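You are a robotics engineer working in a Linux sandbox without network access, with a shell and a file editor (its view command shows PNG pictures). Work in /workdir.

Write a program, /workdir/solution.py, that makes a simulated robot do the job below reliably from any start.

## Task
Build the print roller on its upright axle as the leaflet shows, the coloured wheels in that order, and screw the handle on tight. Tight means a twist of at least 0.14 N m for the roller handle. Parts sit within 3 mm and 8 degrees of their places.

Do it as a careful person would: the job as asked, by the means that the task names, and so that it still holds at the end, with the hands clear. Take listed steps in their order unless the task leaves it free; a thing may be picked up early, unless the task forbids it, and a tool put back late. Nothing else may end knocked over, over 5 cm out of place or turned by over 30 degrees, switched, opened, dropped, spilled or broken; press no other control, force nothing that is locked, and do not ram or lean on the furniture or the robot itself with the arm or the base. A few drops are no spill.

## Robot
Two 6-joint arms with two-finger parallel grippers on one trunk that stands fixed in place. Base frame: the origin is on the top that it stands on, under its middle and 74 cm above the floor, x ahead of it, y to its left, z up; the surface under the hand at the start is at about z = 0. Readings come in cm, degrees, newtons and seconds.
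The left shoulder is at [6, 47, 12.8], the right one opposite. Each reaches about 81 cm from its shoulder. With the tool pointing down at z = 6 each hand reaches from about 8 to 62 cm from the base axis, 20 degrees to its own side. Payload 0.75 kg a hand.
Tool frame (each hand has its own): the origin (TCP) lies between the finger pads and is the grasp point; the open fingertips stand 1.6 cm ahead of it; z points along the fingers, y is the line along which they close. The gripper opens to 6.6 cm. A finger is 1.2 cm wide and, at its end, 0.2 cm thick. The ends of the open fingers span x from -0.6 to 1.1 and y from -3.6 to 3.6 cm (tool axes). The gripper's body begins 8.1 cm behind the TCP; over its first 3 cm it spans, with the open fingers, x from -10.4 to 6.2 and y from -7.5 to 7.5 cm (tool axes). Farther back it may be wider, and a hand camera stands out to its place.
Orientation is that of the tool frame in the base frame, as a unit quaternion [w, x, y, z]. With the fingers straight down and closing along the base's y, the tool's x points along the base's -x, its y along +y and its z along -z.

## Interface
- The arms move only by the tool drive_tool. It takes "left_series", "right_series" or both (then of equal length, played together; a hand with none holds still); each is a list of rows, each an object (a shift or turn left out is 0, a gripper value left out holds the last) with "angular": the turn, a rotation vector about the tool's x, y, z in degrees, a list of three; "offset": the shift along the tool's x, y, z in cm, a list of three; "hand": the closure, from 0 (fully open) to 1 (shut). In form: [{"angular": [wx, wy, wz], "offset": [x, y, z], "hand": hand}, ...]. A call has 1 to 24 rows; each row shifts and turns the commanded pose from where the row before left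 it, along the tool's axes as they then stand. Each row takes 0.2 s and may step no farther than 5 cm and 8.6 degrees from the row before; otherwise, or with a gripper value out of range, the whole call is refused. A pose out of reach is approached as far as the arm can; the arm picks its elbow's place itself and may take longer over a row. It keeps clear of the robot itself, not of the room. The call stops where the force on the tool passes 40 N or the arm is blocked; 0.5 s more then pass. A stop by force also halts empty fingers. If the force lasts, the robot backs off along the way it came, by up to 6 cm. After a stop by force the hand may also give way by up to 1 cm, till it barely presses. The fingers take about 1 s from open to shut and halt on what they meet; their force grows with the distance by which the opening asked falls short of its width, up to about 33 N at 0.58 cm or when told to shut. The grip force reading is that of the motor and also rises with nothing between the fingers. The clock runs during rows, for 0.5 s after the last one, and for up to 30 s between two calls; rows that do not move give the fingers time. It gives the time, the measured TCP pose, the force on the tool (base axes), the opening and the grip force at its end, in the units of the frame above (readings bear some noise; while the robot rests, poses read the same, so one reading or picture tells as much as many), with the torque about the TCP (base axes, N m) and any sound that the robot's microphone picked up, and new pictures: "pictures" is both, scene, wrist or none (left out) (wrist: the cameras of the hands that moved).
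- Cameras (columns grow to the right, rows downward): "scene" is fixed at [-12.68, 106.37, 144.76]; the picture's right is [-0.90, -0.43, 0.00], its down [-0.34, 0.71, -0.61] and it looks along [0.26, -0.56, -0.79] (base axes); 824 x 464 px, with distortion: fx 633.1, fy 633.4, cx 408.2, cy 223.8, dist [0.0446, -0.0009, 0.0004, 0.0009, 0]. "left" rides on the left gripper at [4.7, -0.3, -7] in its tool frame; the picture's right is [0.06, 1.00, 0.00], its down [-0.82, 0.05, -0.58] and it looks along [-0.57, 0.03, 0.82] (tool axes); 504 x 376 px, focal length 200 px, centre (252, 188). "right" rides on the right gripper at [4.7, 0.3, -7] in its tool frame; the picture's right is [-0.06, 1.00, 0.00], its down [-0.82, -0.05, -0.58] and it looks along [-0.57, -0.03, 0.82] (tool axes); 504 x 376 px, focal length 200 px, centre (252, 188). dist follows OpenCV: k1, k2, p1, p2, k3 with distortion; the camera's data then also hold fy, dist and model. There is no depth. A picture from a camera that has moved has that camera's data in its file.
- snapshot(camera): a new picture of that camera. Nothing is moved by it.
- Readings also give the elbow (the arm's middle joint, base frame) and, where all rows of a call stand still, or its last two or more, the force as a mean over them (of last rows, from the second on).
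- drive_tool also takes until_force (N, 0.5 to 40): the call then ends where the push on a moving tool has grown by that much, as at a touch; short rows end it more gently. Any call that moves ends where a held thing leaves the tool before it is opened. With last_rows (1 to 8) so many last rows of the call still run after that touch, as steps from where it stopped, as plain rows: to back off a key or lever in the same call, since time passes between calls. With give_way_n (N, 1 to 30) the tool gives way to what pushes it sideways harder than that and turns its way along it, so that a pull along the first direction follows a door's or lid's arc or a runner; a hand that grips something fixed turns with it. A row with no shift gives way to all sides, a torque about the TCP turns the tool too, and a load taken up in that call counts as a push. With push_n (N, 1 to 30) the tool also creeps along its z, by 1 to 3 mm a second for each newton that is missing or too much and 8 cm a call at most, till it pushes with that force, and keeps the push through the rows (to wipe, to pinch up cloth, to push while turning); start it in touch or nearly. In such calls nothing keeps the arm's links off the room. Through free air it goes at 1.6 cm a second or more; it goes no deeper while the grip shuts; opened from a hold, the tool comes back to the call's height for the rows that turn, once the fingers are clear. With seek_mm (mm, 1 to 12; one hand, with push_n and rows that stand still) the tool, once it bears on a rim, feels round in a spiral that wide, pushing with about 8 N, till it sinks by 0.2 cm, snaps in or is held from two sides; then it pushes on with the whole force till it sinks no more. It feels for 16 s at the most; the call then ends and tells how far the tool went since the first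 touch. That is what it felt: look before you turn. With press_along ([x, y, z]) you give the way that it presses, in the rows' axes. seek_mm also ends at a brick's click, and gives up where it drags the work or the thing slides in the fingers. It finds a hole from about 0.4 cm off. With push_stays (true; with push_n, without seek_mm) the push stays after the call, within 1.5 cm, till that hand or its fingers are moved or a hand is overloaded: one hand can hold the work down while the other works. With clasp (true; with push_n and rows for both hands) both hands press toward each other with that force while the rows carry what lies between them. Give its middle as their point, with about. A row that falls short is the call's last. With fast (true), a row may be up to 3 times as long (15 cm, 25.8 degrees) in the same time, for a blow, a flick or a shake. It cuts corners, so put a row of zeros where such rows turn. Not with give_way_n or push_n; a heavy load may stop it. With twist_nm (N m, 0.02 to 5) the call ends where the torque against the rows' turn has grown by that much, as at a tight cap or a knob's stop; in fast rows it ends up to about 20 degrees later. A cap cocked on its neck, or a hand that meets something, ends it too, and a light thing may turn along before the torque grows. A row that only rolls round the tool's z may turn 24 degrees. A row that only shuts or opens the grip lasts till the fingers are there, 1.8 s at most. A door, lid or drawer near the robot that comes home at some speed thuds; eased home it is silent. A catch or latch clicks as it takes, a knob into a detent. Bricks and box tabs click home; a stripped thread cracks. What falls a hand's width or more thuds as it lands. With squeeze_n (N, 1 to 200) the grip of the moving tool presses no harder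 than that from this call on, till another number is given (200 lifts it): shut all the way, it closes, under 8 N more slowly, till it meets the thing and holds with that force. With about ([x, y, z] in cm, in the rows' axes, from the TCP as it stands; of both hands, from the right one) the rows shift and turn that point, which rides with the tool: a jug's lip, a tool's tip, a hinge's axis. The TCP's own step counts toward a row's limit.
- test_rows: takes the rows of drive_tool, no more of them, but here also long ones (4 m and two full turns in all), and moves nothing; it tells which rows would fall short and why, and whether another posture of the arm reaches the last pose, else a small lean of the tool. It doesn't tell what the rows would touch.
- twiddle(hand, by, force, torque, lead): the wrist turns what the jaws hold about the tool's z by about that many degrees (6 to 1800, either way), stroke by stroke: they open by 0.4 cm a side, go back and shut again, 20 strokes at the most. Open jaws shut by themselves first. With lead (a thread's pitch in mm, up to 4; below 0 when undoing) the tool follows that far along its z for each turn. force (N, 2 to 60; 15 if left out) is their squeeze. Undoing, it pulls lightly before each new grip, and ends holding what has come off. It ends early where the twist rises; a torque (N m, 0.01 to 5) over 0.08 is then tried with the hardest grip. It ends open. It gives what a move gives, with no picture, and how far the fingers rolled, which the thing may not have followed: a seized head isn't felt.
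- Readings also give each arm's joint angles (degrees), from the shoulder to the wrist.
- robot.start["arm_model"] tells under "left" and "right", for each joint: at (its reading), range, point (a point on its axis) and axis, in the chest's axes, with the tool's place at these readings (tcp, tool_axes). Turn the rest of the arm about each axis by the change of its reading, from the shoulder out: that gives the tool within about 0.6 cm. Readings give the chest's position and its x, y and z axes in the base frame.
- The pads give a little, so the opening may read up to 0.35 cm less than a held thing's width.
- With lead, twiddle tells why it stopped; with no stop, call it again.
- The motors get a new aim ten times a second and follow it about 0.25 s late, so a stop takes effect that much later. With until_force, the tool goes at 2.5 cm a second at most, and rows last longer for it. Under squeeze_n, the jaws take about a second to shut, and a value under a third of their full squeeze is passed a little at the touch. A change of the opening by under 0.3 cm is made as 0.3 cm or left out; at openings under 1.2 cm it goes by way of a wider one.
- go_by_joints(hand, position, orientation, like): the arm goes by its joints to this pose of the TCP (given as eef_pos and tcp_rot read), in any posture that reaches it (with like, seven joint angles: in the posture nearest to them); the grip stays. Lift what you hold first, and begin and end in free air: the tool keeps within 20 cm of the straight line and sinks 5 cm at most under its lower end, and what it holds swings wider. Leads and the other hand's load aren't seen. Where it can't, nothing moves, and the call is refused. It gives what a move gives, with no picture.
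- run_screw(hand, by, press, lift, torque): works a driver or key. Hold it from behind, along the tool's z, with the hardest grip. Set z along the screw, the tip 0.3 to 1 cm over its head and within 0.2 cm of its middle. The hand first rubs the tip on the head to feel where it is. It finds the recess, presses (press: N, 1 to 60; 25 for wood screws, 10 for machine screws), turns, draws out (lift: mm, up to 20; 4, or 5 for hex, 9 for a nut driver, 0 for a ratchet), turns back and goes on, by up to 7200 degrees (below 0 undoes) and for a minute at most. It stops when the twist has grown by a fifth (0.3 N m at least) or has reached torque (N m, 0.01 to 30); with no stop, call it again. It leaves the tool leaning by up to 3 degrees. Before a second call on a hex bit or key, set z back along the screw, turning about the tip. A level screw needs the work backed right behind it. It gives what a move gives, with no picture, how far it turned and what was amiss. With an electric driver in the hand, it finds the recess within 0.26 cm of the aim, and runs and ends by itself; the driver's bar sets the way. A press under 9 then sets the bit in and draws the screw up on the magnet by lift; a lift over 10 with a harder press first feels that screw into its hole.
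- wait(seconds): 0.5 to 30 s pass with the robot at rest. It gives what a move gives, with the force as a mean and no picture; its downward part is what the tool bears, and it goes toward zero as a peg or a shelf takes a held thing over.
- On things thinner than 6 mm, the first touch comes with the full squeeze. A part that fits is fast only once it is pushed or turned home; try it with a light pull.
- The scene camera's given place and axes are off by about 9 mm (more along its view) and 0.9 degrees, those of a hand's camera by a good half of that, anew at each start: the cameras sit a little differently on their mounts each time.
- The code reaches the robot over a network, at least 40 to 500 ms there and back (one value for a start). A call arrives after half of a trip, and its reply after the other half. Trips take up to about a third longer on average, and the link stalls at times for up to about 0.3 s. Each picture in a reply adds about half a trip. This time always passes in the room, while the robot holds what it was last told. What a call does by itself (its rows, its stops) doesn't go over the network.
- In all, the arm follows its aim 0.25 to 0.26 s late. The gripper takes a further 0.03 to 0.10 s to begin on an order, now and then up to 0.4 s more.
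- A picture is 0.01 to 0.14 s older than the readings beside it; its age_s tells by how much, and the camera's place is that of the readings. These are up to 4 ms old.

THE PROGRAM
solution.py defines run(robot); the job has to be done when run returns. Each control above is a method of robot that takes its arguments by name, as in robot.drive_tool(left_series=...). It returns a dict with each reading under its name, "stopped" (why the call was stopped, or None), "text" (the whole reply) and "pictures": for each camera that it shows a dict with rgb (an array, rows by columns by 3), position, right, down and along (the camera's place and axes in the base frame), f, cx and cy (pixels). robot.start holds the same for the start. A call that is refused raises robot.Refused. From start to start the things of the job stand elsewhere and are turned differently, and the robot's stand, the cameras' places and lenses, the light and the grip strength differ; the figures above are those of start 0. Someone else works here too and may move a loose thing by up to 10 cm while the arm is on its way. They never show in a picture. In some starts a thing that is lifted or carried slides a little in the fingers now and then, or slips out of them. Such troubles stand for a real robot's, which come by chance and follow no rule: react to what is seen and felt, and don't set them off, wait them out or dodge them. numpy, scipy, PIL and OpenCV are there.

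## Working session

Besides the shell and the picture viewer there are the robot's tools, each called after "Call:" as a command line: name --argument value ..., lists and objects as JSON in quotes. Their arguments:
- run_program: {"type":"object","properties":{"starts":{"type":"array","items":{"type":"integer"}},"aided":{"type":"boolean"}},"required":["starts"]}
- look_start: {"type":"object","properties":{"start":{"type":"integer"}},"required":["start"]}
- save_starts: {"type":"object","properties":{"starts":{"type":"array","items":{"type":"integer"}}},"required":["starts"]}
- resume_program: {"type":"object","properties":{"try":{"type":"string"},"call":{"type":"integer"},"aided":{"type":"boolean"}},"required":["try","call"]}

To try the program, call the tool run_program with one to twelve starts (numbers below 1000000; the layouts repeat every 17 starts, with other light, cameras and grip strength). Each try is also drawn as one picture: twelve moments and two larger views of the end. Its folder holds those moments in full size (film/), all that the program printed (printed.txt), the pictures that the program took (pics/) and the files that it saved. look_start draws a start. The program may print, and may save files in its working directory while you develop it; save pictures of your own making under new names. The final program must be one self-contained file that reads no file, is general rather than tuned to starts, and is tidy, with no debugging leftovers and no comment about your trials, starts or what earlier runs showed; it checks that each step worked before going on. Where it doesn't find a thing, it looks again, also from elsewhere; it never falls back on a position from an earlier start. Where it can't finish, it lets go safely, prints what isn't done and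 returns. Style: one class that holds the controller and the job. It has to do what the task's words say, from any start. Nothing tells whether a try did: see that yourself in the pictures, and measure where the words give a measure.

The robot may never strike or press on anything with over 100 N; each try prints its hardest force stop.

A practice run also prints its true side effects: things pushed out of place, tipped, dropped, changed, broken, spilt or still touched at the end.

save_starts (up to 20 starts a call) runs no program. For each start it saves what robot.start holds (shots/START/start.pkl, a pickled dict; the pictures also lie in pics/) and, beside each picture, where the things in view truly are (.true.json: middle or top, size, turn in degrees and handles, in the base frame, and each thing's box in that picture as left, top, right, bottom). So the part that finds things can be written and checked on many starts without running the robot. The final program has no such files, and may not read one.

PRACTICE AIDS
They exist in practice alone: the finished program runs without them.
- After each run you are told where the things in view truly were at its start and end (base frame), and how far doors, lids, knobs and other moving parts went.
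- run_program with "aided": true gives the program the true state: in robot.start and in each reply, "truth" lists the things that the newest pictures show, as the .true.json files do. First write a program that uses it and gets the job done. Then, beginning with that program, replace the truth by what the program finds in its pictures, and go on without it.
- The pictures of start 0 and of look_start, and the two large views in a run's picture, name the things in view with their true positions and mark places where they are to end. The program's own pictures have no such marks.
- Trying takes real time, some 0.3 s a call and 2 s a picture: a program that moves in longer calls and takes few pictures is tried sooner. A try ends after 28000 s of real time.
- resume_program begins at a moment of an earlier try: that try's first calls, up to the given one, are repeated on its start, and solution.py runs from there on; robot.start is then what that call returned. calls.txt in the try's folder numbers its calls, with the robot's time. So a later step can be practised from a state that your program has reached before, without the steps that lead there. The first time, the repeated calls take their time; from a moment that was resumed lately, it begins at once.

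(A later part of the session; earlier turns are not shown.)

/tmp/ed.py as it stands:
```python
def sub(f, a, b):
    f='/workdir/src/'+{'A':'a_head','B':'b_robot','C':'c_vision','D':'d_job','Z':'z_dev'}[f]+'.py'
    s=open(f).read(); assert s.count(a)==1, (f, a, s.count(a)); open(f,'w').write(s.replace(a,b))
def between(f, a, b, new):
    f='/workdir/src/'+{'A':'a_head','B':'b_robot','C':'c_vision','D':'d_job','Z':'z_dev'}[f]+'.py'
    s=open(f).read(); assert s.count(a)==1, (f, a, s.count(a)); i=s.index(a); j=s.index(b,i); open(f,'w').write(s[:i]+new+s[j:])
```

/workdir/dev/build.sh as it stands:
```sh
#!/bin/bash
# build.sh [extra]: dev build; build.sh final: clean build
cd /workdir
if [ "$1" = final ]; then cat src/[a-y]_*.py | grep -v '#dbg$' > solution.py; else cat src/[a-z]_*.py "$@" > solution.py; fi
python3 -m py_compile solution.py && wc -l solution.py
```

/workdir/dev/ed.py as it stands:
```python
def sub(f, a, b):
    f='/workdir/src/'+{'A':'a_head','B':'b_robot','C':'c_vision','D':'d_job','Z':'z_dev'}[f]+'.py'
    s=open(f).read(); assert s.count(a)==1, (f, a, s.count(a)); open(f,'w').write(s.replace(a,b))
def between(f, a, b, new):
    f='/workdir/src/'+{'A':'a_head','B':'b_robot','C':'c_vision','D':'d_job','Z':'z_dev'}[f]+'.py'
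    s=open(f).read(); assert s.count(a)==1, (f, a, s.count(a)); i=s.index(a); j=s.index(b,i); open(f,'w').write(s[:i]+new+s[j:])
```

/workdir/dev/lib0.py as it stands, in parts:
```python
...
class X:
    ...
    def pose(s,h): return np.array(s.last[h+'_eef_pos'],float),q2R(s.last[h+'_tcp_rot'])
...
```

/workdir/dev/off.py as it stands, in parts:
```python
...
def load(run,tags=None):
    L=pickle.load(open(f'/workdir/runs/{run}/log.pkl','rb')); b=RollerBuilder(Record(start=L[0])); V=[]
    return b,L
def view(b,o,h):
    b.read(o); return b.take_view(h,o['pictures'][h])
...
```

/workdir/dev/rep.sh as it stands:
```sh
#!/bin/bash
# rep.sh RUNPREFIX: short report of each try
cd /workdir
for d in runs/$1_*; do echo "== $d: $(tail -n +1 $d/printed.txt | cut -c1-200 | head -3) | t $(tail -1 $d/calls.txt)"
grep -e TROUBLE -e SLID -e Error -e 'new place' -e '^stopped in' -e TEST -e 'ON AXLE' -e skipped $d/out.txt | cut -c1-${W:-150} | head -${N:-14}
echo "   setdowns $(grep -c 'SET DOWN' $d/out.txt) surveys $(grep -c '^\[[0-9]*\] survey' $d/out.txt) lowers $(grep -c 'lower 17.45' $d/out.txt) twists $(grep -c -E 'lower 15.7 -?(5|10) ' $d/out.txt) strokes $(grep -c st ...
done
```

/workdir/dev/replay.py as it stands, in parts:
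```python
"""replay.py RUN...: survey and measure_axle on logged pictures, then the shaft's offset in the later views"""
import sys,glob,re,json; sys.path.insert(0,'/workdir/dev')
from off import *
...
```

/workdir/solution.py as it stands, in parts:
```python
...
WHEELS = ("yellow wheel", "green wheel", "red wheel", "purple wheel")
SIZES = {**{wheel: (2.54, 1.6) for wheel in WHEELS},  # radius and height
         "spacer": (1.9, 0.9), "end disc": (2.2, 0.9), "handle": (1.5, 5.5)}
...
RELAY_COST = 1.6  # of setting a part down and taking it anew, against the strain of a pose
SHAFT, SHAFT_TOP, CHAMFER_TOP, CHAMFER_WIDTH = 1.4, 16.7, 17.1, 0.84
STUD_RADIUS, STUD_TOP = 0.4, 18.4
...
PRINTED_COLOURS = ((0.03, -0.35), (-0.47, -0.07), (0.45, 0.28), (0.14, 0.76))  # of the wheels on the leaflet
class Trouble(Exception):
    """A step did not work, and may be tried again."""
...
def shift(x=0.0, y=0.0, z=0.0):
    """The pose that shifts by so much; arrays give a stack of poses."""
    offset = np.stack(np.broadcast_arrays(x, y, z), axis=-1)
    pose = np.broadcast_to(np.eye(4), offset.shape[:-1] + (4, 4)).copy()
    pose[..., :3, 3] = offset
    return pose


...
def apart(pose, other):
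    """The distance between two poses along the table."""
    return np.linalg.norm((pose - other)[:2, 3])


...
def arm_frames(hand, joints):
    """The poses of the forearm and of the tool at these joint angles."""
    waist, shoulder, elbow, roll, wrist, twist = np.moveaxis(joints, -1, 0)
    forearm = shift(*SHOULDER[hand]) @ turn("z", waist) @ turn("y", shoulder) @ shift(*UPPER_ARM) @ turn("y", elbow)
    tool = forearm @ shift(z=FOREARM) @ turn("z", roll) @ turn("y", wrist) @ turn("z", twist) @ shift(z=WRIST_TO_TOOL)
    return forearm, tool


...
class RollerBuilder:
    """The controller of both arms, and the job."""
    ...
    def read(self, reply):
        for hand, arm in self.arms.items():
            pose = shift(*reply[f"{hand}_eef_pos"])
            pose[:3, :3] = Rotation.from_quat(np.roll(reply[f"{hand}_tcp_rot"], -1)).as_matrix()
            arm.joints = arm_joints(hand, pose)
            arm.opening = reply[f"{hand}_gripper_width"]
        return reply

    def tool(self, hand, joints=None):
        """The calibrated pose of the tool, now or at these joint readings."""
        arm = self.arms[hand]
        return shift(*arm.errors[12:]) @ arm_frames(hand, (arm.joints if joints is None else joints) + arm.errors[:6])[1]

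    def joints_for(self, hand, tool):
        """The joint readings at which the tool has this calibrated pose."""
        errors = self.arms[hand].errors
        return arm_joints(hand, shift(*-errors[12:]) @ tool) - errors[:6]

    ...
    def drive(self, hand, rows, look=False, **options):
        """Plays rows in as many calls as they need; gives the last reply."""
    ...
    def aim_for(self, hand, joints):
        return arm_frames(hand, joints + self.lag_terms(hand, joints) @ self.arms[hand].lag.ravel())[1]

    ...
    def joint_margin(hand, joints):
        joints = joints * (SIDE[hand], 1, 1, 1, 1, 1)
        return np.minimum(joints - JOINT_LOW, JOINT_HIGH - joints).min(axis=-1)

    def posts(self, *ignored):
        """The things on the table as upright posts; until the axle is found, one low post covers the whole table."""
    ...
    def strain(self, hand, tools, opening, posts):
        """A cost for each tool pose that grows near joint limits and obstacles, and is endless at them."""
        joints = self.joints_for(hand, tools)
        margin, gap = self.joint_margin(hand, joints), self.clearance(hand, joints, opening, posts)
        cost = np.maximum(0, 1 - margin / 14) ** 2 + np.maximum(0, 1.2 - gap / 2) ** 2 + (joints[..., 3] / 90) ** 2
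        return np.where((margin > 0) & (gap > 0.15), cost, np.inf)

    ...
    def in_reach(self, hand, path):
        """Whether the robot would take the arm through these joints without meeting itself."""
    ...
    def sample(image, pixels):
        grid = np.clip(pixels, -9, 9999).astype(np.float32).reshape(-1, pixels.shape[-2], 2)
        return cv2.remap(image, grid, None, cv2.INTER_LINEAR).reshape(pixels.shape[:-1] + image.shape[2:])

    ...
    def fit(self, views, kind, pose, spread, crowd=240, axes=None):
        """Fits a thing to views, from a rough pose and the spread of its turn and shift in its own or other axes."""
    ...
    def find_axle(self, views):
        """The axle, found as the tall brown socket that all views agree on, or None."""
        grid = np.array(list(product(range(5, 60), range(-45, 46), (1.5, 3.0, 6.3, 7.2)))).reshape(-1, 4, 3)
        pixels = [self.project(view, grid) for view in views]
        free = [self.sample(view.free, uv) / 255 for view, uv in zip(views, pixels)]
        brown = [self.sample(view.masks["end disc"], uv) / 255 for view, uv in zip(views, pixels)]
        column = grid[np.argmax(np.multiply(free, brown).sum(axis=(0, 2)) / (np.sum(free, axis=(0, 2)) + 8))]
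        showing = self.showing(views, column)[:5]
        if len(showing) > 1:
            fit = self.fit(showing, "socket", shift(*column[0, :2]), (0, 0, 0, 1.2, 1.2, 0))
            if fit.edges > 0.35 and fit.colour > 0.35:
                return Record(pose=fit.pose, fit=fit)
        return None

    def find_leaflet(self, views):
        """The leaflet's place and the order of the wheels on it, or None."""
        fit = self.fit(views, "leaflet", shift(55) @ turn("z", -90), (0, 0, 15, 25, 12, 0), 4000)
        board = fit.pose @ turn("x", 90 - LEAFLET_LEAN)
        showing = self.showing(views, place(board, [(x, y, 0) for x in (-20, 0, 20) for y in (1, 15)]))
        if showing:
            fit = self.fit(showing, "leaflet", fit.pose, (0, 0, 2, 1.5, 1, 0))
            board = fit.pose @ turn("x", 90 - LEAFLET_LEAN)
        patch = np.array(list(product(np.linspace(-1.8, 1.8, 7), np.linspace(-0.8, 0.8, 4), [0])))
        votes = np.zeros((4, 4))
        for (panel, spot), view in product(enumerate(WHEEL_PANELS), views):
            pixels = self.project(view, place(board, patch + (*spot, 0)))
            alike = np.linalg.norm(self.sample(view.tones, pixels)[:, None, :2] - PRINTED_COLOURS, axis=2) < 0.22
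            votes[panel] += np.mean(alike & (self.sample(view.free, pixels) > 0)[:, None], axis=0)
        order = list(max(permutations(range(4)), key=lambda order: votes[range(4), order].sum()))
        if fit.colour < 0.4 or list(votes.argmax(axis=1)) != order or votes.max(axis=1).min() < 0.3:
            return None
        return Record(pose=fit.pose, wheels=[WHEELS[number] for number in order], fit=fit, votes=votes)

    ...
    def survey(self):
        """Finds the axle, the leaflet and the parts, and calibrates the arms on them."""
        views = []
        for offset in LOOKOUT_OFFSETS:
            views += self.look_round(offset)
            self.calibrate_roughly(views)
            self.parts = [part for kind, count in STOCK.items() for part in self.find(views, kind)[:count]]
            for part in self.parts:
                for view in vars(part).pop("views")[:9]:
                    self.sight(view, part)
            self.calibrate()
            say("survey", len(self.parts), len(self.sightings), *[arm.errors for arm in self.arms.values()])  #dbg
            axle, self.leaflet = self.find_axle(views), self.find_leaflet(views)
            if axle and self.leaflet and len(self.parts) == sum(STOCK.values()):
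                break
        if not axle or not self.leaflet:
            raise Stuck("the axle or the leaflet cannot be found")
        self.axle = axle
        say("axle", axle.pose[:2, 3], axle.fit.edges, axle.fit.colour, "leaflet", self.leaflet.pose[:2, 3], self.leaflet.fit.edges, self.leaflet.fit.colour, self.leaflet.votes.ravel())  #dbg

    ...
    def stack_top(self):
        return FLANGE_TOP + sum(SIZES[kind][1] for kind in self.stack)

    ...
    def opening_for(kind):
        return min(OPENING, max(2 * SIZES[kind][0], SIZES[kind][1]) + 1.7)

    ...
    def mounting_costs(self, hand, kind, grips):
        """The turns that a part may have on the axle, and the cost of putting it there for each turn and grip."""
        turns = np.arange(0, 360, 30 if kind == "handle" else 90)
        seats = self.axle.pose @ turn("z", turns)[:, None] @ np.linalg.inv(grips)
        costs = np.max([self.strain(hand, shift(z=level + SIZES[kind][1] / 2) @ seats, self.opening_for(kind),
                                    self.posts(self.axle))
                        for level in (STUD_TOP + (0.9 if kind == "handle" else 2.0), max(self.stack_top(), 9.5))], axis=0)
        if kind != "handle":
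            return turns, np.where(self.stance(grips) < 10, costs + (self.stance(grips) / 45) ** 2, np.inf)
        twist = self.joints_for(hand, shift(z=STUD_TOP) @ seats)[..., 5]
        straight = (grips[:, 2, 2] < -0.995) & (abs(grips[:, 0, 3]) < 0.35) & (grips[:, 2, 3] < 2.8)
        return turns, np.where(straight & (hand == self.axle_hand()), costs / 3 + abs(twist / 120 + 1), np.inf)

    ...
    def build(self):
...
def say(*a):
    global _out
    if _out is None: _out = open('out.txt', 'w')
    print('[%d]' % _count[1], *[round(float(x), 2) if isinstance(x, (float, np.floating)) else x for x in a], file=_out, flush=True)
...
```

```bash
cd /workdir; grep -v -e nudge runs/025_start47/out.txt | cut -c1-230 | grep -B12 -A22 'met something'; grep -v -e nudge runs/025_start50/out.txt | cut -c1-230 | grep -B12 -A22 STOP | grep -v -e '^right_' -e chest
```

```text
[221] CENTRE 0.54 0.86 [ 0.    0.    3.21  0.05 -0.07  0.05] 0.7 [ 0.05 -0.08  0.1 ]
[224]    follow left 28 t 495.5 miss [-0.06 -0.32  0.54  0.01 -0.31 -0.29] xyz [-0.12  0.05  0.02] F [0.3, -0.5, 1.7] w 6.56 course [1 1 1 0 0 1]
[224] confirm handle 0.64 0.95 1.0 moved [-0.   -0.4   0.    0.06  0.   -0.07]
[224] bore -1.0 24.73 51.88 0.48
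[225] scatter 2
[225] TAKE handle [49.01  3.14  1.28] left cost 5.28 joints [-45.28  56.78  37.63  -2.38  74.2    7.55] pitch -10.0
[226]    follow left 21 t 500.6 miss [-0.15 -0.87  1.84 -0.08 -1.12 -0.29] xyz [-0.18 -0.09 -0.06] F [-5.8, 6.1, -1.1] w 6.56 course [0 1 0 1 0 1]
[226] confirm handle 0.57 0.95 1.0 moved [ 0.    0.71 -0.   -0.    0.    0.14]
[227]    follow left 4 t 502.6 miss [-0.06  0.84  1.77 -0.1  -0.74 -0.14] xyz [-0.41  0.27 -1.89] F [3.8, -3.8, 1.8] w 6.56 course [1 1 1 1 0 0]
[227] confirm handle 0.56 0.95 1.0 moved [ 0.    0.86 -0.   -0.    0.   -0.  ]
[227] height -0.09
[228]    follow left 4 t 504.2 miss [-0.03 -0.34 -0.91  0.25  0.68 -0.11] xyz [ 0.15 -0.09  0.85] F [5.6, -6.1, -0.6] w 6.56 course [1 0 1 1 0 1]
[228] TROUBLE the fingers met something over the handle
[230]    follow left 6 t 507.7 miss [-0.   -0.03 -0.42  0.18  0.38 -0.16] xyz [0.04 0.04 0.25] F [-6.8, 5.8, -1.1] w 6.56 course [1 1 0 1 1 0]
[231] scatter 2
[233]    follow left 44 t 517.9 miss [-0.78 -0.32  0.01  0.11  0.33 -0.66] xyz [-0.22 -0.19  0.09] F [2.8, -1.4, 1.9] w 6.56 course [1 0 1 0 1 0]
[236]    follow right 29 t 525.0 miss [ 0.    0.13 -0.02  0.2   0.01 -0.02] xyz [-0.05  0.05 -0.1 ] F [-1.7, -4.2, -0.6] w 6.55 course [1 1 0 1 0 0]
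[236] new place handle [49.16  3.05  1.28] 0.73 0.95
[239]    follow right 29 t 532.3 miss [ 0.04 -0.03 -0.    0.03  0.07  0.  ] xyz [-0.03  0.02  0.01] F [2.7, -0.5, 2.1] w 6.55 course [0 0 1 0 1 1]
[242]    follow left 31 t 539.7 miss [-0.04 -0.3   0.29  0.15 -0.04 -0.35] xyz [-0.06  0.08  0.12] F [-3.3, 3.9, -0.4] w 6.56 course [0 1 0 0 0 1]
[242] confirm handle 0.64 0.95 1.0 moved [ 0.    0.4   0.   -0.1   0.   -0.17]
[242] bore -1.0 20.49 57.46 0.36
[245]    follow left 31 t 547.4 miss [-0.39 -0.5   0.21  0.22  0.09 -0.5 ] xyz [-0.2  -0.02  0.05] F [2.3, -1.9, 1.7] w 6.56 course [1 0 1 1 1 0]
[246] TAKE handle [48.98  3.13  1.28] right cost 5.63 joints [ 53.3   48.73  60.15 -16.32  38.02  21.9 ] pitch -34.0
[248]    follow right 38 t 556.3 miss [-0.11  0.01 -0.27  0.27  0.35  0.09] xyz [ 0.06 -0.06  0.1 ] F [-3.5, -5.7, -0.7] w 6.55 course [1 1 0 0 0 1]
[248] confirm handle 0.67 0.95 1.0 moved [-0.    0.73  0.    0.14  0.    0.22]
[249]    follow right 4 t 558.1 miss [ 0.12  0.09 -0.29  0.01  0.36 -0.22] xyz [-0.09  0.08  0.04] F [1.4, 1.3, 0.9] w 6.55 course [0 1 1 0 0 0]
[249] confirm handle 0.61 0.95 1.0 moved [-0.    0.8   0.   -0.07  0.    0.02]
[249] height 0.1
[250]    follow right 7 t 560.3 miss [ 0.04 -0.31  0.32  0.33 -0.12 -0.22] xyz [-0.13  0.03  0.15] F [0.4, 1.2, 1.8] w 6.55 course [0 1 1 0 0 1]
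[252] gripped 5.42 [ 0.01  0.05 -0.13]
[253]    follow right 7 t 564.6 miss [ 0.03  0.14 -0.18  0.28  0.36 -0.29] xyz [-0.1   0.01 -0.12] F [-0.6, -0.1, -3.5] w 5.42 course [0 0 0 1 1 0]
[253] load 0.64 0.95 1.0 change [ 0.05 -0.07  0.77  0.04  0.1   0.02]
[253] mounting inf 0.77 [ 0.13 -0.02  0.5 ]
[254] SET DOWN handle [ 28.36 -15.92   1.28] joints [ 62.33  31.37  90.72 -13.93  80.92 -27.53] pitch 26.76
[209] SEATED purple wheel 0.65 0.94 1.0 [ 0.    0.   -0.    0.03  0.02  0.  ]
[210] TAKE end disc [30.18 18.72  0.45] left cost 0.03 joints [-46.97  15.69 112.    -5.14  54.09  87.17] pitch -4.0
[211]    follow left 20 t 513.5 miss [ 0.22  0.01 -0.09 -0.15  0.11  0.49] xyz [0.08 0.05 0.04] F [0.8, -0.3, 1.4] w 6.1 course [1 1 1 0 0 1]
[211] confirm end disc 0.55 0.94 1.0 moved [ 0.    0.    0.9  -0.05 -0.01  0.  ]
[212]    follow left 5 t 516.1 miss [ 0.16 -0.13  0.07 -0.04  0.07  0.17] xyz [0.04 0.09 0.06] F [0.8, -0.4, 1.6] w 6.1 course [0 1 1 0 0 0]
[212] confirm end disc 0.49 0.94 1.0 moved [ 0.    0.    3.46  0.02 -0.    0.  ]
[212] height 0.03
[213]    follow left 4 t 518.2 miss [ 0.05 -0.01 -0.24  0.15  0.17  0.39] xyz [ 0.12 -0.03  0.1 ] F [1.0, -0.3, 1.4] w 6.1 course [0 1 1 0 0 0]
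[215] gripped 4.27 [ 0.    0.08 -0.18]
[216]    follow left 7 t 523.8 miss [ 0.09  0.31 -0.28  0.24 -0.06 -0.09] xyz [ 0.2  -0.02 -0.08] F [0.6, -0.6, -2.5] w 4.27 course [0 0 0 1 1 0]
[216] load 0.54 0.94 1.0 change [-0.6   0.23 -2.57 -0.03 -0.01 -0.05]
[216] mounting 0.01 -3.39 [ 0.17 -0.    1.13]
[218] STOP time_s: 529.4
left_eef_pos: [28.6, 12.94, 23.64]
left_tcp_rot: [0.004, 0.529, 0.848, -0.015]
left_force: [-0.8, 1.5, -1.8]
left_wrist_torque: [-0.04, -0.06, 0.02]
left_gripper_width: 0.0
left_grip_force: 17.2
left_joint angles: [55.8, 9.0, 0.0, 77.0, 1.4, 92.9, -8.1]
left_elbow: [11.9, 38.3, 41.5]
left joints allow a turn about the tool's z of: [160.0, -180.0]
heard: thud
stopped in row 17 (left hand): the held thing left the tool; the commanded pose is now the measured one
[218] TROUBLE the left arm was stopped
```

```bash
cd /workdir; cat > /tmp/e.py <<'E'
import sys; sys.path.insert(0,'/workdir/dev')
from ed import *
sub('C','return Record(pose=fit.pose, fit=fit)','return Record(pose=fit.pose)')
sub('C','wheels=[WHEELS[number] for number in order], fit=fit, votes=votes)','wheels=[WHEELS[number] for number in order])')
sub('C','''            alike = np.linalg.norm(self.sample(view.tones, pixels)[:, None, :2] - PRINTED_COLOURS, axis=2) < 0.22
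            votes[panel] += np.mean(alike & (''','''            near = np.linalg.norm(self.sample(view.tones, pixels)[:, None, :2] - PRINTED_COLOURS, axis=2) < 0.22
            votes[panel] += np.mean(near & (''')
sub('D',''', axle.fit.edges, axle.fit.colour, "leaflet", self.leaflet.pose[:2, 3], self.leaflet.fit.edges, self.leaflet.fit.colour, self.leaflet.votes.ravel())''',''', "leaflet", self.leaflet.pose[:2, 3], self.leaflet.wheels)''')
E
python3 /tmp/e.py; dev/build.sh final; awk 'length>120{print FILENAME": "FNR": "length": "$0}' solution.py; python3 - <<'E'
import ast,re,collections
src=open('/workdir/solution.py').read(); t=ast.parse(src)
names=collections.Counter(re.findall(r'[A-Za-z_]\w*',src))
print([n.name for n in ast.walk(t) if isinstance(n,(ast.FunctionDef,ast.ClassDef)) and names[n.name]<2])
print([n.id for s in t.body if isinstance(s,ast.Assign) for n in ast.walk(s.targets[0]) if isinstance(n,ast.Name) and names[n.id]<2])
print([a.asname or a.name for s in t.body if isinstance(s,(ast.Import,ast.ImportFrom)) for a in s.names if names[a.asname or a.name]<2])
for f in ast.walk(t):
    if isinstance(f,ast.FunctionDef):
        st={n.id for n in ast.walk(f) if isinstance(n,ast.Name) and isinstance(n.ctx,ast.Store)}|{a.arg for a in f.args.args}
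        ld={n.id for n in ast.walk(f) if isinstance(n,ast.Name) and isinstance(n.ctx,ast.Load)}
        if st-ld-{'_'}: print(f.name,st-ld-{'_'})
E
grep -n '#' solution.py | cut -c1-150
```

```text
1463 solution.py
solution.py: 251: 121:         return shift(*arm.errors[12:]) @ arm_frames(hand, (arm.joints if joints is None else joints) + arm.errors[:6])[1]
solution.py: 339: 121:         if self.joint_margin(hand, path[-1]) < -5 or np.abs(np.diff([self.arms[hand].joints, *path], axis=0)).max() > 30:
solution.py: 460: 123:                 if self.in_reach(hand, [*path[::-len(path) // 16][::-1], *(self.joints_for(hand, pose) for pose in then)]):
solution.py: 1050: 122:                         for level in (STUD_TOP + (0.9 if kind == "handle" else 2.0), max(self.stack_top(), 9.5))], axis=0)
['__init__']
['CHAMFER_WIDTH']
[]
15:# The robot.
20:JOINT_LOW = np.array([-75.5, -100, 23, -120, 14, -168])  # of the left arm; the right one is its mirror image
22:JOINT_PACE = np.array([3.0, 3.0, 4.0, 6.0, 6.0, 6.0])  # in one row
23:# How far each joint's aim must lie from it, going down and going up: with the tool 40 cm out, and more per 20 cm.
27:ERROR_SIZES = np.array([0.6, 0.4, 0.4, 1.8, 2.0, 2.5,  # joint offsets
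28:                        0.5, 0.5, 0.5, 0.7, 0.7, 0.7,  # turn and shift of the camera on its mount
29:                        0.6, 0.25, 0.2])  # shift of the shoulder
30:STRAIGHT_AHEAD = np.array([0.0, 10, 122, 0, 48, 0])  # joints at which the errors together hardly shift the fingers
32:TIP_Z, TIP_FAR, TIP_NEAR = 1.6, -0.25, 0.78  # a fingertip's edge in the tool frame, seen from the camera
33:FAR_EDGE, NEAR_EDGE = (-0.32, 0.08, -1.0), (0.17, 0.54, -1.0)  # the edges that run back from its corners
38:BODY_BALLS = np.array([(0, y, -10, 2.0) for y in (-6, -3, 3, 6)]  # centre and radius, in the tool frame
41:ROBOT_POSTS = [(0, 0, 5.8, 5.5), (0, 0, 4.6, 11), (0, 0, 3.2, 150),  # x, y, radius and top
43:PARKED = (26, 44, 26, 0, -10)  # x, y, z, yaw and pitch of the left hand; the right one is its mirror image
48:# The kit. A part's frame lies at its centre, with z along its axis; the handle's bore opens toward -z.
50:SIZES = {**{wheel: (2.54, 1.6) for wheel in WHEELS},  # radius and height
54:HANDLE_OVERLAP = 4.5  # how far the fingers reach down the handle to turn it
55:APPROACH = 6.0  # how far the hand comes straight down to a part, and lifts it
56:RELAY_COST = 1.6  # of setting a part down and taking it anew, against the strain of a pose
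59:THREAD_START, THREAD_END = 17.7, 17.2  # levels of the handle's underside
60:SNUG, TIGHT = 0.11, 0.34  # N m as read at the wrist, its friction included
64:WHEEL_PANELS = ((-5.1, 23.5), (15.2, 23.5), (-5.1, 14.6), (15.2, 14.6))  # the new part in steps 2, 4, 6 and 8
67:# Colours against the wood of the table: ranges of log red/green, log blue/green and log green.
77:PRINTED_COLOURS = ((0.03, -0.35), (-0.47, -0.07), (0.45, 0.28), (0.14, 0.76))  # of the wheels on the leaflet
235:        self.centred = False  # whether the top of the stack has been measured since it was last touched
236:        self.unchecked = False  # whether a part has left the fingers at the axle and has not been looked for there
238:    # ---- The arms ----
382:    # ---- Keeping clear ----
506:    # ---- Pictures ----
564:    # ---- Fitting shapes to pictures ----
657:    # ---- Calibration ----
715:    # ---- Finding things ----
855:    # ---- Looking round ----
924:        for view in views:  # the two hands may still disagree on the place by several millimetres
996:    # ---- Choosing grips ----
1009:        elif not upright(pose):  # by its sides, or else by its ends
1020:            tip = half / 4.5 - 0.04 + (TIP_NEAR - FINGER_X) * np.sin(tilt)  # just above the table
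1069:    # ---- Taking and setting down ----
1108:        # The arm may hang higher or lower than it reads, so the part's height is taken from the picture as well.
1139:        view.unhidden = np.full_like(view.free, 255)  # the fingers hide nothing that lies between them
1191:        if not load.sure:  # take it to hang straight from the fingertips
1218:    # ---- Putting parts on the axle ----
1314:    # ---- The handle ----
1406:    # ---- The job ----
```

```bash
cd /workdir; cat > /tmp/e.py <<'E'
import sys; sys.path.insert(0,'/workdir/dev')
from ed import *
sub('A','SHAFT, SHAFT_TOP, CHAMFER_TOP, CHAMFER_WIDTH = 1.4, 16.7, 17.1, 0.84','SHAFT, SHAFT_TOP, CHAMFER_TOP = 1.4, 16.7, 17.1')
sub('B','''        return shift(*arm.errors[12:]) @ arm_frames(hand, (arm.joints if joints is None else joints) + arm.errors[:6])[1]
''','''        joints = arm.joints if joints is None else joints
        return shift(*arm.errors[12:]) @ arm_frames(hand, joints + arm.errors[:6])[1]
''')
sub('B','''        if self.joint_margin(hand, path[-1]) < -5 or np.abs(np.diff([self.arms[hand].joints, *path], axis=0)).max() > 30:
''','''        leap = np.abs(np.diff([self.arms[hand].joints, *path], axis=0)).max()
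        if self.joint_margin(hand, path[-1]) < -5 or leap > 30:
''')
sub('B','''                if self.in_reach(hand, [*path[::-len(path) // 16][::-1], *(self.joints_for(hand, pose) for pose in then)]):
''','''                samples = path[::-len(path) // 16][::-1]
                if self.in_reach(hand, [*samples, *(self.joints_for(hand, pose) for pose in then)]):
''')
sub('D','''        costs = np.max([self.strain(hand, shift(z=level + SIZES[kind][1] / 2) @ seats, self.opening_for(kind),
                                    self.posts(self.axle))
                        for level in (STUD_TOP + (0.9 if kind == "handle" else 2.0), max(self.stack_top(), 9.5))], axis=0)
''','''        levels = STUD_TOP + (0.9 if kind == "handle" else 2.0), max(self.stack_top(), 9.5)
        costs = np.max([self.strain(hand, shift(z=level + SIZES[kind][1] / 2) @ seats, self.opening_for(kind),
                                    self.posts(self.axle)) for level in levels], axis=0)
''')
E
python3 /tmp/e.py; dev/build.sh final; awk 'length>120' solution.py; cp solution.py /tmp/solution_good1.py
cat > dev/drops.py <<'E'

_travel = RollerBuilder.travel
_drops = [0]
def _dropping(self, hand, path, opening=None):
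    arm = self.arms[hand]
    if arm.load and _drops[0] < 7 and self.chance.random() < 0.5 and len(path) > 6:
        _drops[0] += 1
        k = int(self.chance.integers(len(path) // 3, len(path) + 1))
        aims = [self.aim_for(hand, j) for j in path[:k + 3]]
        rows = self.rows(hand, aims)
        rows[min(k, len(rows)) - 2]["hand"] = 0.0
        arm.aim = aims[-1]; arm.parked = False
        reply = self.drive(hand, rows + [{}])
        say("TROUBLE DROP", arm.load.kind, self.tool(hand)[:3, 3], "axle", apart(self.tool(hand), self.axle.pose), "thud" in reply["text"])
        raise Trouble("dropped")
    return _travel(self, hand, path, opening)
RollerBuilder.travel = _dropping
def job(b):
    b.chance = np.random.default_rng(int(abs(b.robot.start["pictures"]["scene"]["position"][0]) * 1000))
    b.build()
E
dev/build.sh dev/drops.py
```

```text
1466 solution.py
1562 solution.py
```

Call:
run_program --starts '[0,1,2,3,4,5]'

```text
start 0: the program ran to its end; ended at 1254 s after 526 calls; force stops 0; side effects: none; picture: runs/026_start0/film.png
truly, at the start (base frame, cm): dot print wheel middle [44.9, 6.3, 0.8], turned 152.0 degrees; spacer middle [41.6, 25.5, 0.5], turned -69.0 degrees; leaf print wheel middle [29.6, 38.0, 0.8], turned -53.0 degrees; spacer middle [26.3, 17.6, 0.5], turned 174.0 degrees; bar print wheel middle [23.6, -2.3, 0.8], turned -66.0 degrees; spacer middle [26.6, 25.5, 0.5], turned -61.0 degrees; diamond print wheel middle [43.8, 16.3, 0.8], turned -66.0 degrees; end disc middle [17.7, -16.6, 0.5], turned 27.0 degrees; roller handle middle [36.9, -9.1, 1.3], turned -56.0 degrees; roller axle middle [31.0, 3.0, 9.6], turned -90.0 degrees; leaflet middle [66.2, 20.8, 13.3], turned -97.0 degrees
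truly, at the end (base frame, cm): dot print wheel middle [31.0, 3.0, 7.9], turned 85.0 degrees; leaf print wheel middle [31.0, 3.0, 10.4], turned -96.0 degrees; bar print wheel middle [31.0, 3.0, 12.9], turned -96.0 degrees; diamond print wheel middle [31.0, 3.0, 15.3], turned -97.0 degrees; end disc middle [31.0, 3.0, 16.6], turned -97.0 degrees; roller handle middle [31.0, 3.0, 19.9], turned 26.0 degrees
The roller is built and its handle is tight.

start 1: the program ran to its end; ended at 1200 s after 535 calls; force stops 0; side effects: none; picture: runs/026_start1/film.png
truly, at the start (base frame, cm): dot print wheel middle [21.2, -12.4, 0.8], turned 91.0 degrees; spacer middle [16.9, 25.9, 0.5], turned -165.0 degrees; leaf print wheel middle [21.5, 4.7, 0.8], turned -64.0 degrees; spacer middle [19.3, 15.9, 0.5], turned -74.0 degrees; bar print wheel middle [42.1, -4.6, 0.8], turned 40.0 degrees; spacer middle [44.4, 15.4, 0.5], turned 174.0 degrees; diamond print wheel middle [41.8, 32.7, 0.8], turned -151.0 degrees; end disc middle [44.7, -20.9, 0.5], turned -62.0 degrees; roller handle middle [36.2, -16.5, 1.3], turned -145.0 degrees; roller axle middle [31.0, 8.0, 9.6], turned -90.0 degrees
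truly, at the end (base frame, cm): dot print wheel middle [31.0, 8.0, 7.9], turned -5.0 degrees; leaf print wheel middle [31.0, 8.0, 10.4], turned 85.0 degrees; bar print wheel middle [31.0, 8.0, 12.9], turned 83.0 degrees; diamond print wheel middle [31.0, 8.0, 15.3], turned 175.0 degrees; end disc middle [31.0, 8.0, 16.6], turned -5.0 degrees; roller handle middle [31.0, 8.0, 19.9], turned 85.0 degrees; roller axle middle [31.0, 8.0, 9.6], turned -94.0 degrees; leaflet middle [61.9, 31.1, 13.3], turned -94.0 degrees
The roller is built and its handle is tight.

start 2: the program ran to its end; ended at 532 s after 258 calls; force stops 0; side effects: none; picture: runs/026_start2/film.png
truly, at the start (base frame, cm): dot print wheel middle [9.1, -6.2, 0.8], turned 53.0 degrees; spacer middle [35.4, 17.3, 0.5], turned -109.0 degrees; leaf print wheel middle [16.5, 3.5, 0.8], turned 96.0 degrees; spacer middle [20.6, 30.1, 0.5], turned -151.0 degrees; bar print wheel middle [32.3, -22.5, 0.8], turned 68.0 degrees; spacer middle [45.7, 40.3, 0.5], turned 105.0 degrees; diamond print wheel middle [28.7, 27.4, 0.8], turned -149.0 degrees; end disc middle [33.8, -8.1, 0.5], turned 21.0 degrees; roller handle middle [42.3, 9.6, 1.3], turned -33.0 degrees; roller axle middle [31.0, 8.0, 9.6], turned -90.0 degrees; leaflet middle [62.6, 25.3, 13.3], turned -99.0 degrees
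truly, at the end (base frame, cm): dot print wheel middle [31.0, 8.1, 7.9], turned 1.0 degrees; spacer middle [31.0, 8.0, 11.6], turned -88.0 degrees; leaf print wheel middle [31.0, 8.0, 10.4], turned -179.0 degrees; spacer middle [27.9, 13.2, 0.5], turned 174.0 degrees; bar print wheel middle [31.0, 8.0, 12.9], turned -91.0 degrees; diamond print wheel middle [28.7, 27.4, 0.8], turned -149.0 degrees; end disc middle [33.8, -8.1, 0.5], turned 21.0 degrees; roller handle middle [42.3, 9.6, 1.3], turned -33.0 degrees; roller axle middle [31.0, 8.0, 9.6], turned -89.0 degrees; leaflet middle [62.6, 25.3, 13.3], turned -99.0 degrees
Not finished, as there is no way to take the spacer. Parts not on the axle: purple wheel, spacer, end disc, handle. The handle is not screwed home.

start 3: the program ran to its end; ended at 721 s after 263 calls; force stops 0; side effects: none; picture: runs/026_start3/film.png
truly, at the start (base frame, cm): dot print wheel middle [11.1, 11.4, 0.8], turned 85.0 degrees; spacer middle [36.6, 27.4, 0.5], turned -165.0 degrees; leaf print wheel middle [4.8, 31.2, 0.8], turned -138.0 degrees; spacer middle [26.4, 28.6, 0.5], turned 43.0 degrees; bar print wheel middle [22.8, -4.6, 0.8], turned -6.0 degrees; spacer middle [40.8, 15.0, 0.5], turned -156.0 degrees; diamond print wheel middle [32.5, 16.2, 0.8], turned -45.0 degrees; end disc middle [37.7, 5.9, 0.5], turned 10.0 degrees; roller handle middle [24.6, -26.5, 1.3], turned 0.0 degrees; roller axle middle [26.0, 8.0, 9.6], turned -90.0 degrees; leaflet middle [58.3, 31.1, 13.3], turned -100.0 degrees
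truly, at the end (base frame, cm): dot print wheel middle [26.0, 8.0, 7.9], turned 179.0 degrees; spacer middle [28.5, 35.7, 0.5], turned 124.0 degrees; leaf print wheel middle [4.8, 31.2, 0.8], turned -138.0 degrees; spacer middle [28.6, 13.3, 1.9], turned -8.0 degrees; bar print wheel middle [22.8, -4.6, 0.8], turned -6.0 degrees; spacer middle [40.8, 15.0, 0.5], turned -156.0 degrees; diamond print wheel middle [32.6, 16.2, 0.8], turned -44.0 degrees; end disc middle [37.7, 5.9, 0.5], turned 10.0 degrees; roller handle middle [24.6, -26.5, 1.3], turned 0.0 degrees; leaflet middle [58.3, 31.1, 13.3], turned -100.0 degrees; roller axle middle [26.0, 8.0, 9.6], turned -90.0 degrees
Not finished, as a spacer cannot be found. Parts not on the axle: green wheel, red wheel, purple wheel, spacer, spacer, spacer, end disc, handle. The handle is not screwed home.

start 4: the program ran to its end; ended at 1174 s after 496 calls; force stops 0; side effects: none; picture: runs/026_start4/film.png
truly, at the start (base frame, cm): dot print wheel middle [24.8, -28.0, 0.8], turned 70.0 degrees; spacer middle [19.6, 27.2, 0.5], turned -158.0 degrees; leaf print wheel middle [25.9, 16.3, 0.8], turned 74.0 degrees; spacer middle [44.2, 10.3, 0.5], turned -10.0 degrees; bar print wheel middle [12.9, 5.7, 0.8], turned -133.0 degrees; spacer middle [27.9, 32.1, 0.5], turned 132.0 degrees; diamond print wheel middle [31.3, -5.3, 0.8], turned -66.0 degrees; end disc middle [25.8, -19.9, 0.5], turned -107.0 degrees; roller handle middle [20.3, -3.8, 1.3], turned 82.0 degrees; roller axle middle [26.0, 8.0, 9.6], turned -90.0 degrees; leaflet middle [59.8, 21.8, 13.3], turned -86.0 degrees
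truly, at the end (base frame, cm): dot print wheel middle [26.0, 8.0, 7.9], turned -94.0 degrees; leaf print wheel middle [26.0, 8.0, 10.4], turned 86.0 degrees; bar print wheel middle [26.0, 8.0, 12.9], turned -92.0 degrees; diamond print wheel middle [26.0, 8.0, 15.3], turned -96.0 degrees; end disc middle [26.0, 8.0, 16.6], turned 177.0 degrees; roller handle middle [26.0, 8.0, 19.9], turned 87.0 degrees; roller axle middle [26.0, 8.0, 9.6], turned -94.0 degrees; leaflet middle [59.8, 21.8, 13.3], turned -86.0 degrees
The roller is built and its handle is tight.

start 5: the program ran to its end; ended at 886 s after 397 calls; force stops 0; side effects: none; picture: runs/026_start5/film.png
truly, at the start (base frame, cm): dot print wheel middle [25.5, 18.8, 0.8], turned 5.0 degrees; spacer middle [31.4, 48.3, 0.5], turned 171.0 degrees; leaf print wheel middle [34.6, 7.1, 0.8], turned -60.0 degrees; spacer middle [10.4, 30.0, 0.5], turned 167.0 degrees; bar print wheel middle [26.0, -6.5, 0.8], turned 59.0 degrees; spacer middle [30.1, 41.7, 0.5], turned 111.0 degrees; diamond print wheel middle [10.2, 4.4, 0.8], turned -82.0 degrees; end disc middle [10.0, -30.6, 0.5], turned 56.0 degrees; roller handle middle [44.6, -14.2, 1.3], turned -19.0 degrees; roller axle middle [21.0, 8.0, 9.6], turned -90.0 degrees; leaflet middle [52.1, 30.1, 13.3], turned -95.0 degrees
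truly, at the end (base frame, cm): dot print wheel middle [21.0, 8.0, 7.9], turned -180.0 degrees; leaf print wheel middle [21.0, 8.0, 10.4], turned 90.0 degrees; spacer middle [21.0, 8.0, 14.1], turned -90.0 degrees; bar print wheel middle [21.0, 8.0, 12.9], turned 0.0 degrees; diamond print wheel middle [21.0, 8.0, 15.3], turned 3.0 degrees; end disc middle [21.0, 8.0, 16.6], turned -3.0 degrees; roller handle middle [9.0, 9.9, 1.3], turned -129.0 degrees; leaflet middle [52.1, 30.1, 13.3], turned -95.0 degrees; roller axle middle [21.0, 8.0, 9.6], turned -90.0 degrees
Not finished, as there is no way to take the handle. Parts not on the axle: handle. The handle is not screwed home.
```

```bash
cd /workdir; N=40 W=110 dev/rep.sh 026 | grep -v -e 'TROUBLE dropped' -e TEST | awk '/no way/{c++; if(c>1) next} /==/{c=0} {print}' | head -120; ls runs/026_start3/film; python3 - <<'E'
import cv2,numpy as np
ims=[cv2.imread(f'/workdir/runs/026_start{n}/film.png')[620:980,:640] for n in (2,3,5,0)]
cv2.imwrite('/tmp/a.png',np.vstack([np.hstack(ims[:2]),np.hstack(ims[2:])]))
E
```

```text
== runs/026_start0: The roller is built and its handle is tight. | t 526 1253.9 s drive_tool
[83] TROUBLE DROP spacer [30.75  3.45 24.27] axle 0.68 False
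[87] ON AXLE spacer 0.4 0.44 1.0 [  0.     0.   -42.01   0.12   0.07   9.84]
[135] new place spacer [ 8.72 32.87  0.45] 0.8 0.94
[166] TROUBLE DROP green wheel [30.84 14.15 23.15] axle 11.24 True
[171] new place green wheel [31.81 21.77  0.8 ] 0.75 0.94
[180] TROUBLE DROP green wheel [30.72 13.56 18.71] axle 10.65 True
[185] new place green wheel [32.38 18.12  0.8 ] 0.76 0.94
[195] TROUBLE DROP green wheel [29.01 10.16 21.56] axle 7.56 True
[200] new place green wheel [31.6  14.06  0.8 ] 0.77 0.94
[225] TROUBLE DROP spacer [27.95 11.21 19.61] axle 8.9 False
[230] new place spacer [27.99 14.77  0.45] 0.82 0.94
[240] TROUBLE DROP spacer [30.22  4.69 24.94] axle 2.01 True
[244] ON AXLE spacer 0.35 0.12 1.0 [ 0.    0.   -2.08  0.03 -0.    5.41]
[250] new place spacer [27.93  8.8   0.45] 0.86 0.94
[264] TROUBLE DROP spacer [30.96  3.36 25.33] axle 0.49 True
[268] ON AXLE spacer 0.46 0.08 1.0 [  0.     0.   -34.57  -0.02  -0.02   6.56]
[273] new place spacer [24.62  2.2   0.45] 0.87 0.94
[283]   again 0.73 0.85 1.0 change [-0.34 -0.11  5.94  0.02 -0.01  0.03] SLID
[329] TROUBLE there is no way to take the spacer
[332] new place spacer [24.61  2.19  0.45] 0.84 0.94
   setdowns 3 surveys 1 lowers 9 twists 0 strokes 5 [526] cpu 54.5
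== runs/026_start1: The roller is built and its handle is tight. | t 535 1200.0 s drive_tool
[106] TROUBLE DROP green wheel [31.    8.25 24.39] axle 0.25 True
[110] ON AXLE green wheel 0.49 0.0 1.0 [ 0.    0.    9.66 -0.03  0.11 -1.38]
[112] new place green wheel [23.26  4.9   0.8 ] 0.78 0.94
[121] TROUBLE DROP green wheel [29.63  7.8  24.37] axle 1.42 False
[126] ON AXLE green wheel 0.43 0.06 1.0 [ 0.    0.    9.32  0.02  0.04 -0.65]
[129] new place green wheel [24.75  5.43  0.8 ] 0.78 0.94
[139] TROUBLE DROP green wheel [28.99 27.09  8.98] axle 19.2 True
[143] new place green wheel [27.9  26.29  0.8 ] 0.81 0.94
[151] TROUBLE DROP green wheel [30.94  8.31 24.35] axle 0.33 True
[155] ON AXLE green wheel 0.42 0.0 1.0 [ 0.    0.    4.38 -0.03  0.01 -0.75]
[163] new place spacer [12.7  28.86  0.45] 0.8 0.94
[197] new place green wheel [17.46 29.03  0.8 ] 0.82 0.94
[210] TROUBLE DROP green wheel [29.99  9.31 24.51] axle 1.68 False
[214] ON AXLE green wheel 0.5 0.0 1.0 [ 0.    0.   18.46  0.03  0.06 -0.79]
[217] new place green wheel [25.09 13.76  0.8 ] 0.82 0.94
[261] TROUBLE DROP red wheel [31.45  7.1  24.09] axle 0.99 True
[266] ON AXLE red wheel 0.43 0.0 1.0 [ 0.    0.   20.03  0.06 -0.05 -0.73]
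[275] new place red wheel [35.96  1.97  0.8 ] 0.81 0.94
[287] TROUBLE DROP red wheel [32.36  2.35 23.19] axle 5.8 True
[291] ON AXLE red wheel 0.54 0.0 1.0 [  0.     0.   -10.55   0.    -0.06  -0.79]
[293] new place red wheel [32.68 -1.35  0.8 ] 0.79 0.94
[407] TROUBLE the handle is not where it was
[410] new place handle [ 41.23 -12.81   1.28] 0.8 0.95
   setdowns 3 surveys 1 lowers 9 twists 1 strokes 5 [535] cpu 55.1
== runs/026_start2: Not finished, as there is no way to take the spacer. Parts not on the axle: purple wheel, spacer, end disc, handle. The handle is not screwed home. | t 258 531.5 s drive_tool
[78] TROUBLE the yellow wheel is not seen on the stack
[81] ON AXLE yellow wheel 0.68 0.82 1.0 [ 0.    0.   -8.46 -0.05 -0.07  0.13]
[93]   again 0.62 0.94 1.0 change [-1.18  0.55 -2.03  0.09 -0.01 -0.02] SLID
[129] TROUBLE DROP spacer [30.4   8.91 23.91] axle 1.05 True
[137] ON AXLE spacer 0.35 0.27 1.0 [ 0.    0.   53.48  0.03 -0.05  6.46]
[139] new place spacer [27.58 13.15  0.45] 0.77 0.94
[152] TROUBLE DROP spacer [31.89 10.24 23.81] axle 2.48 False
[157] ON AXLE spacer 0.33 0.12 1.0 [ 0.    0.   -4.74  0.01 -0.03  5.26]
[163] new place spacer [34.19 14.81  0.45] 0.84 0.94
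[211] TROUBLE there is no way to take the spacer
[218] new place spacer [27.75 13.28  0.45] 0.8 0.87
[221] new place spacer [27.78 13.23  0.45] 0.82 0.87
[224] new place spacer [27.79 13.24  0.45] 0.78 0.94
[227] new place spacer [27.77 13.22  0.45] 0.82 0.87
[230] new place spacer [27.8  13.25  0.45] 0.82 0.87
[233] new place spacer [27.79 13.27  0.45] 0.8 0.94
[236] new place spacer [27.76 13.22  0.45] 0.8 0.87
[239] new place spacer [27.77 13.22  0.45] 0.8 0.87
[242] new place spacer [27.76 13.23  0.45] 0.8 0.87
[245] new place spacer [27.81 13.28  0.45] 0.81 0.94
[248] new place spacer [27.74 13.21  0.45] 0.8 0.94
[251] new place spacer [27.79 13.27  0.45] 0.82 0.87
[254] new place spacer [27.79 13.25  0.45] 0.81 0.94
   setdowns 0 surveys 1 lowers 5 twists 2 strokes 0 [258] cpu 32.21
== runs/026_start3: Not finished, as a spacer cannot be found. Parts not on the axle: green wheel, red wheel, purple wheel, spacer, spacer, spacer, end disc, handle. The handle is not screwed home. | t 263 720.4 s drive_tool
[106] TROUBLE the yellow wheel is not seen on the stack
[109] ON AXLE yellow wheel 0.64 0.8 1.0 [ 0.    0.    5.   -0.06  0.29  0.22]
[118] TROUBLE DROP spacer [25.71  8.18 23.62] axle 0.35 True
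[122] ON AXLE spacer 0.49 0.39 1.0 [  0.     0.   -44.05   0.06   0.03  10.27]
[125] new place spacer [28.47 35.54  0.45] 0.83 0.94
[135] TROUBLE DROP spacer [25.72  8.19 23.66] axle 0.36 True
[140] ON AXLE spacer 0.43 0.3 1.0 [  0.     0.   -53.35   0.    -0.06   9.23]
   setdowns 0 surveys 2 lowers 1 twists 0 strokes 0 [263] cpu 39.68
== runs/026_start4: The roller is built and its handle is tight. | t 496 1174.3 s drive_tool
[61] new place yellow wheel [ 22.49 -34.33   0.8 ] 0.75 0.94
[61] TROUBLE the yellow wheel is not where it was
[101] TROUBLE DROP spacer [31.02  7.17 23.16] axle 5.08 False
[105] ON AXLE spacer 0.43 0.25 1.0 [  0.     0.   -24.31  -0.06   0.02   8.26]
[108] new place spacer [40.22  8.67  0.45] 0.83 0.94
[118] TROUBLE DROP spacer [26.07  8.   22.49] axle 0.06 True
[123] ON AXLE spacer 0.43 0.27 1.0 [  0.     0.   -36.79   0.01   0.02   8.47]
[129] new place spacer [38.37  5.95  0.45] 0.83 0.94
[137] TROUBLE DROP spacer [28.96  8.75 23.13] axle 3.03 True
[141] ON AXLE spacer 0.48 0.25 1.0 [  0.     0.   -34.1   -0.08  -0.06   9.82]
[144] new place spacer [32.49  7.79  0.45] 0.8 0.94
[297] TROUBLE DROP handle [ 30.51 -15.23   8.38] axle 23.7 False
[301] new place handle [ 30.62 -16.35   1.28] 0.77 0.95
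[314] TROUBLE DROP handle [43.59 17.29 14.32] axle 19.87 False
[322] new place handle [33.96  4.93  1.28] 0.74 0.95
[334] TROUBLE DROP handle [36.9  18.77  9.34] axle 15.29 False
[341] new place handle [49.93  4.45  1.28] 0.71 0.95
[370] TROUBLE DROP handle [19.67 28.13  9.01] axle 21.06 False
[375] new place handle [23.68 31.25  1.28] 0.73 0.95
   setdowns 7 surveys 1 lowers 9 twists 0 strokes 5 [496] cpu 57.48
== runs/026_start5: Not finished, as there is no way to take the handle. Parts not on the axle: handle. The handle is not screwed home. | t 397 885.7 s drive_tool
[60] TROUBLE DROP yellow wheel [23.45 12.91 24.5 ] axle 5.34 False
[64] ON AXLE yellow wheel 0.39 0.09 1.0 [  0.     0.   -12.23  -0.04  -0.05   9.49]
[71] new place yellow wheel [24.63 16.94  0.8 ] 0.76 0.94
[100]   again 0.58 0.94 1.0 change [ 0.75  0.17 -8.22  0.02 -0.    0.04] SLID
[100] TROUBLE the spacer has moved in the fingers
[165] TROUBLE DROP red wheel [21.32  7.94 22.75] axle 0.22 False
[169] ON AXLE red wheel 0.53 0.76 1.0 [ 0.    0.   -5.04  0.02  0.09  0.04]
[273] TROUBLE DROP handle [22.04  7.69 23.5 ] axle 1.0 True
[278] ON AXLE handle 0.3 0.0 1.0 [ 0.    0.    9.5  -0.06  0.01  0.85]
[284] new place handle [26.04 12.86  1.28] 0.74 0.95
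[296] TROUBLE DROP handle [18.64 23.28 10.49] axle 15.43 False
[302] new place handle [14.78 21.62  1.28] 0.66 0.95
[315] TROUBLE DROP handle [25.04 23.27  9.91] axle 15.71 False
[359] new place handle [9.18 9.9  1.28] 0.77 0.95
[359] TROUBLE there is no way to take the handle
[366] new place handle [9.14 9.89 1.28] 0.75 0.95
[369] new place handle [9.13 9.9  1.28] 0.74 0.95
00_0s.png
01_26s.png
02_60s.png
03_83s.png
04_115s.png
05_150s.png
06_219s.png
07_284s.png
08_356s.png
09_444s.png
10_620s.png
11_721s.png
```

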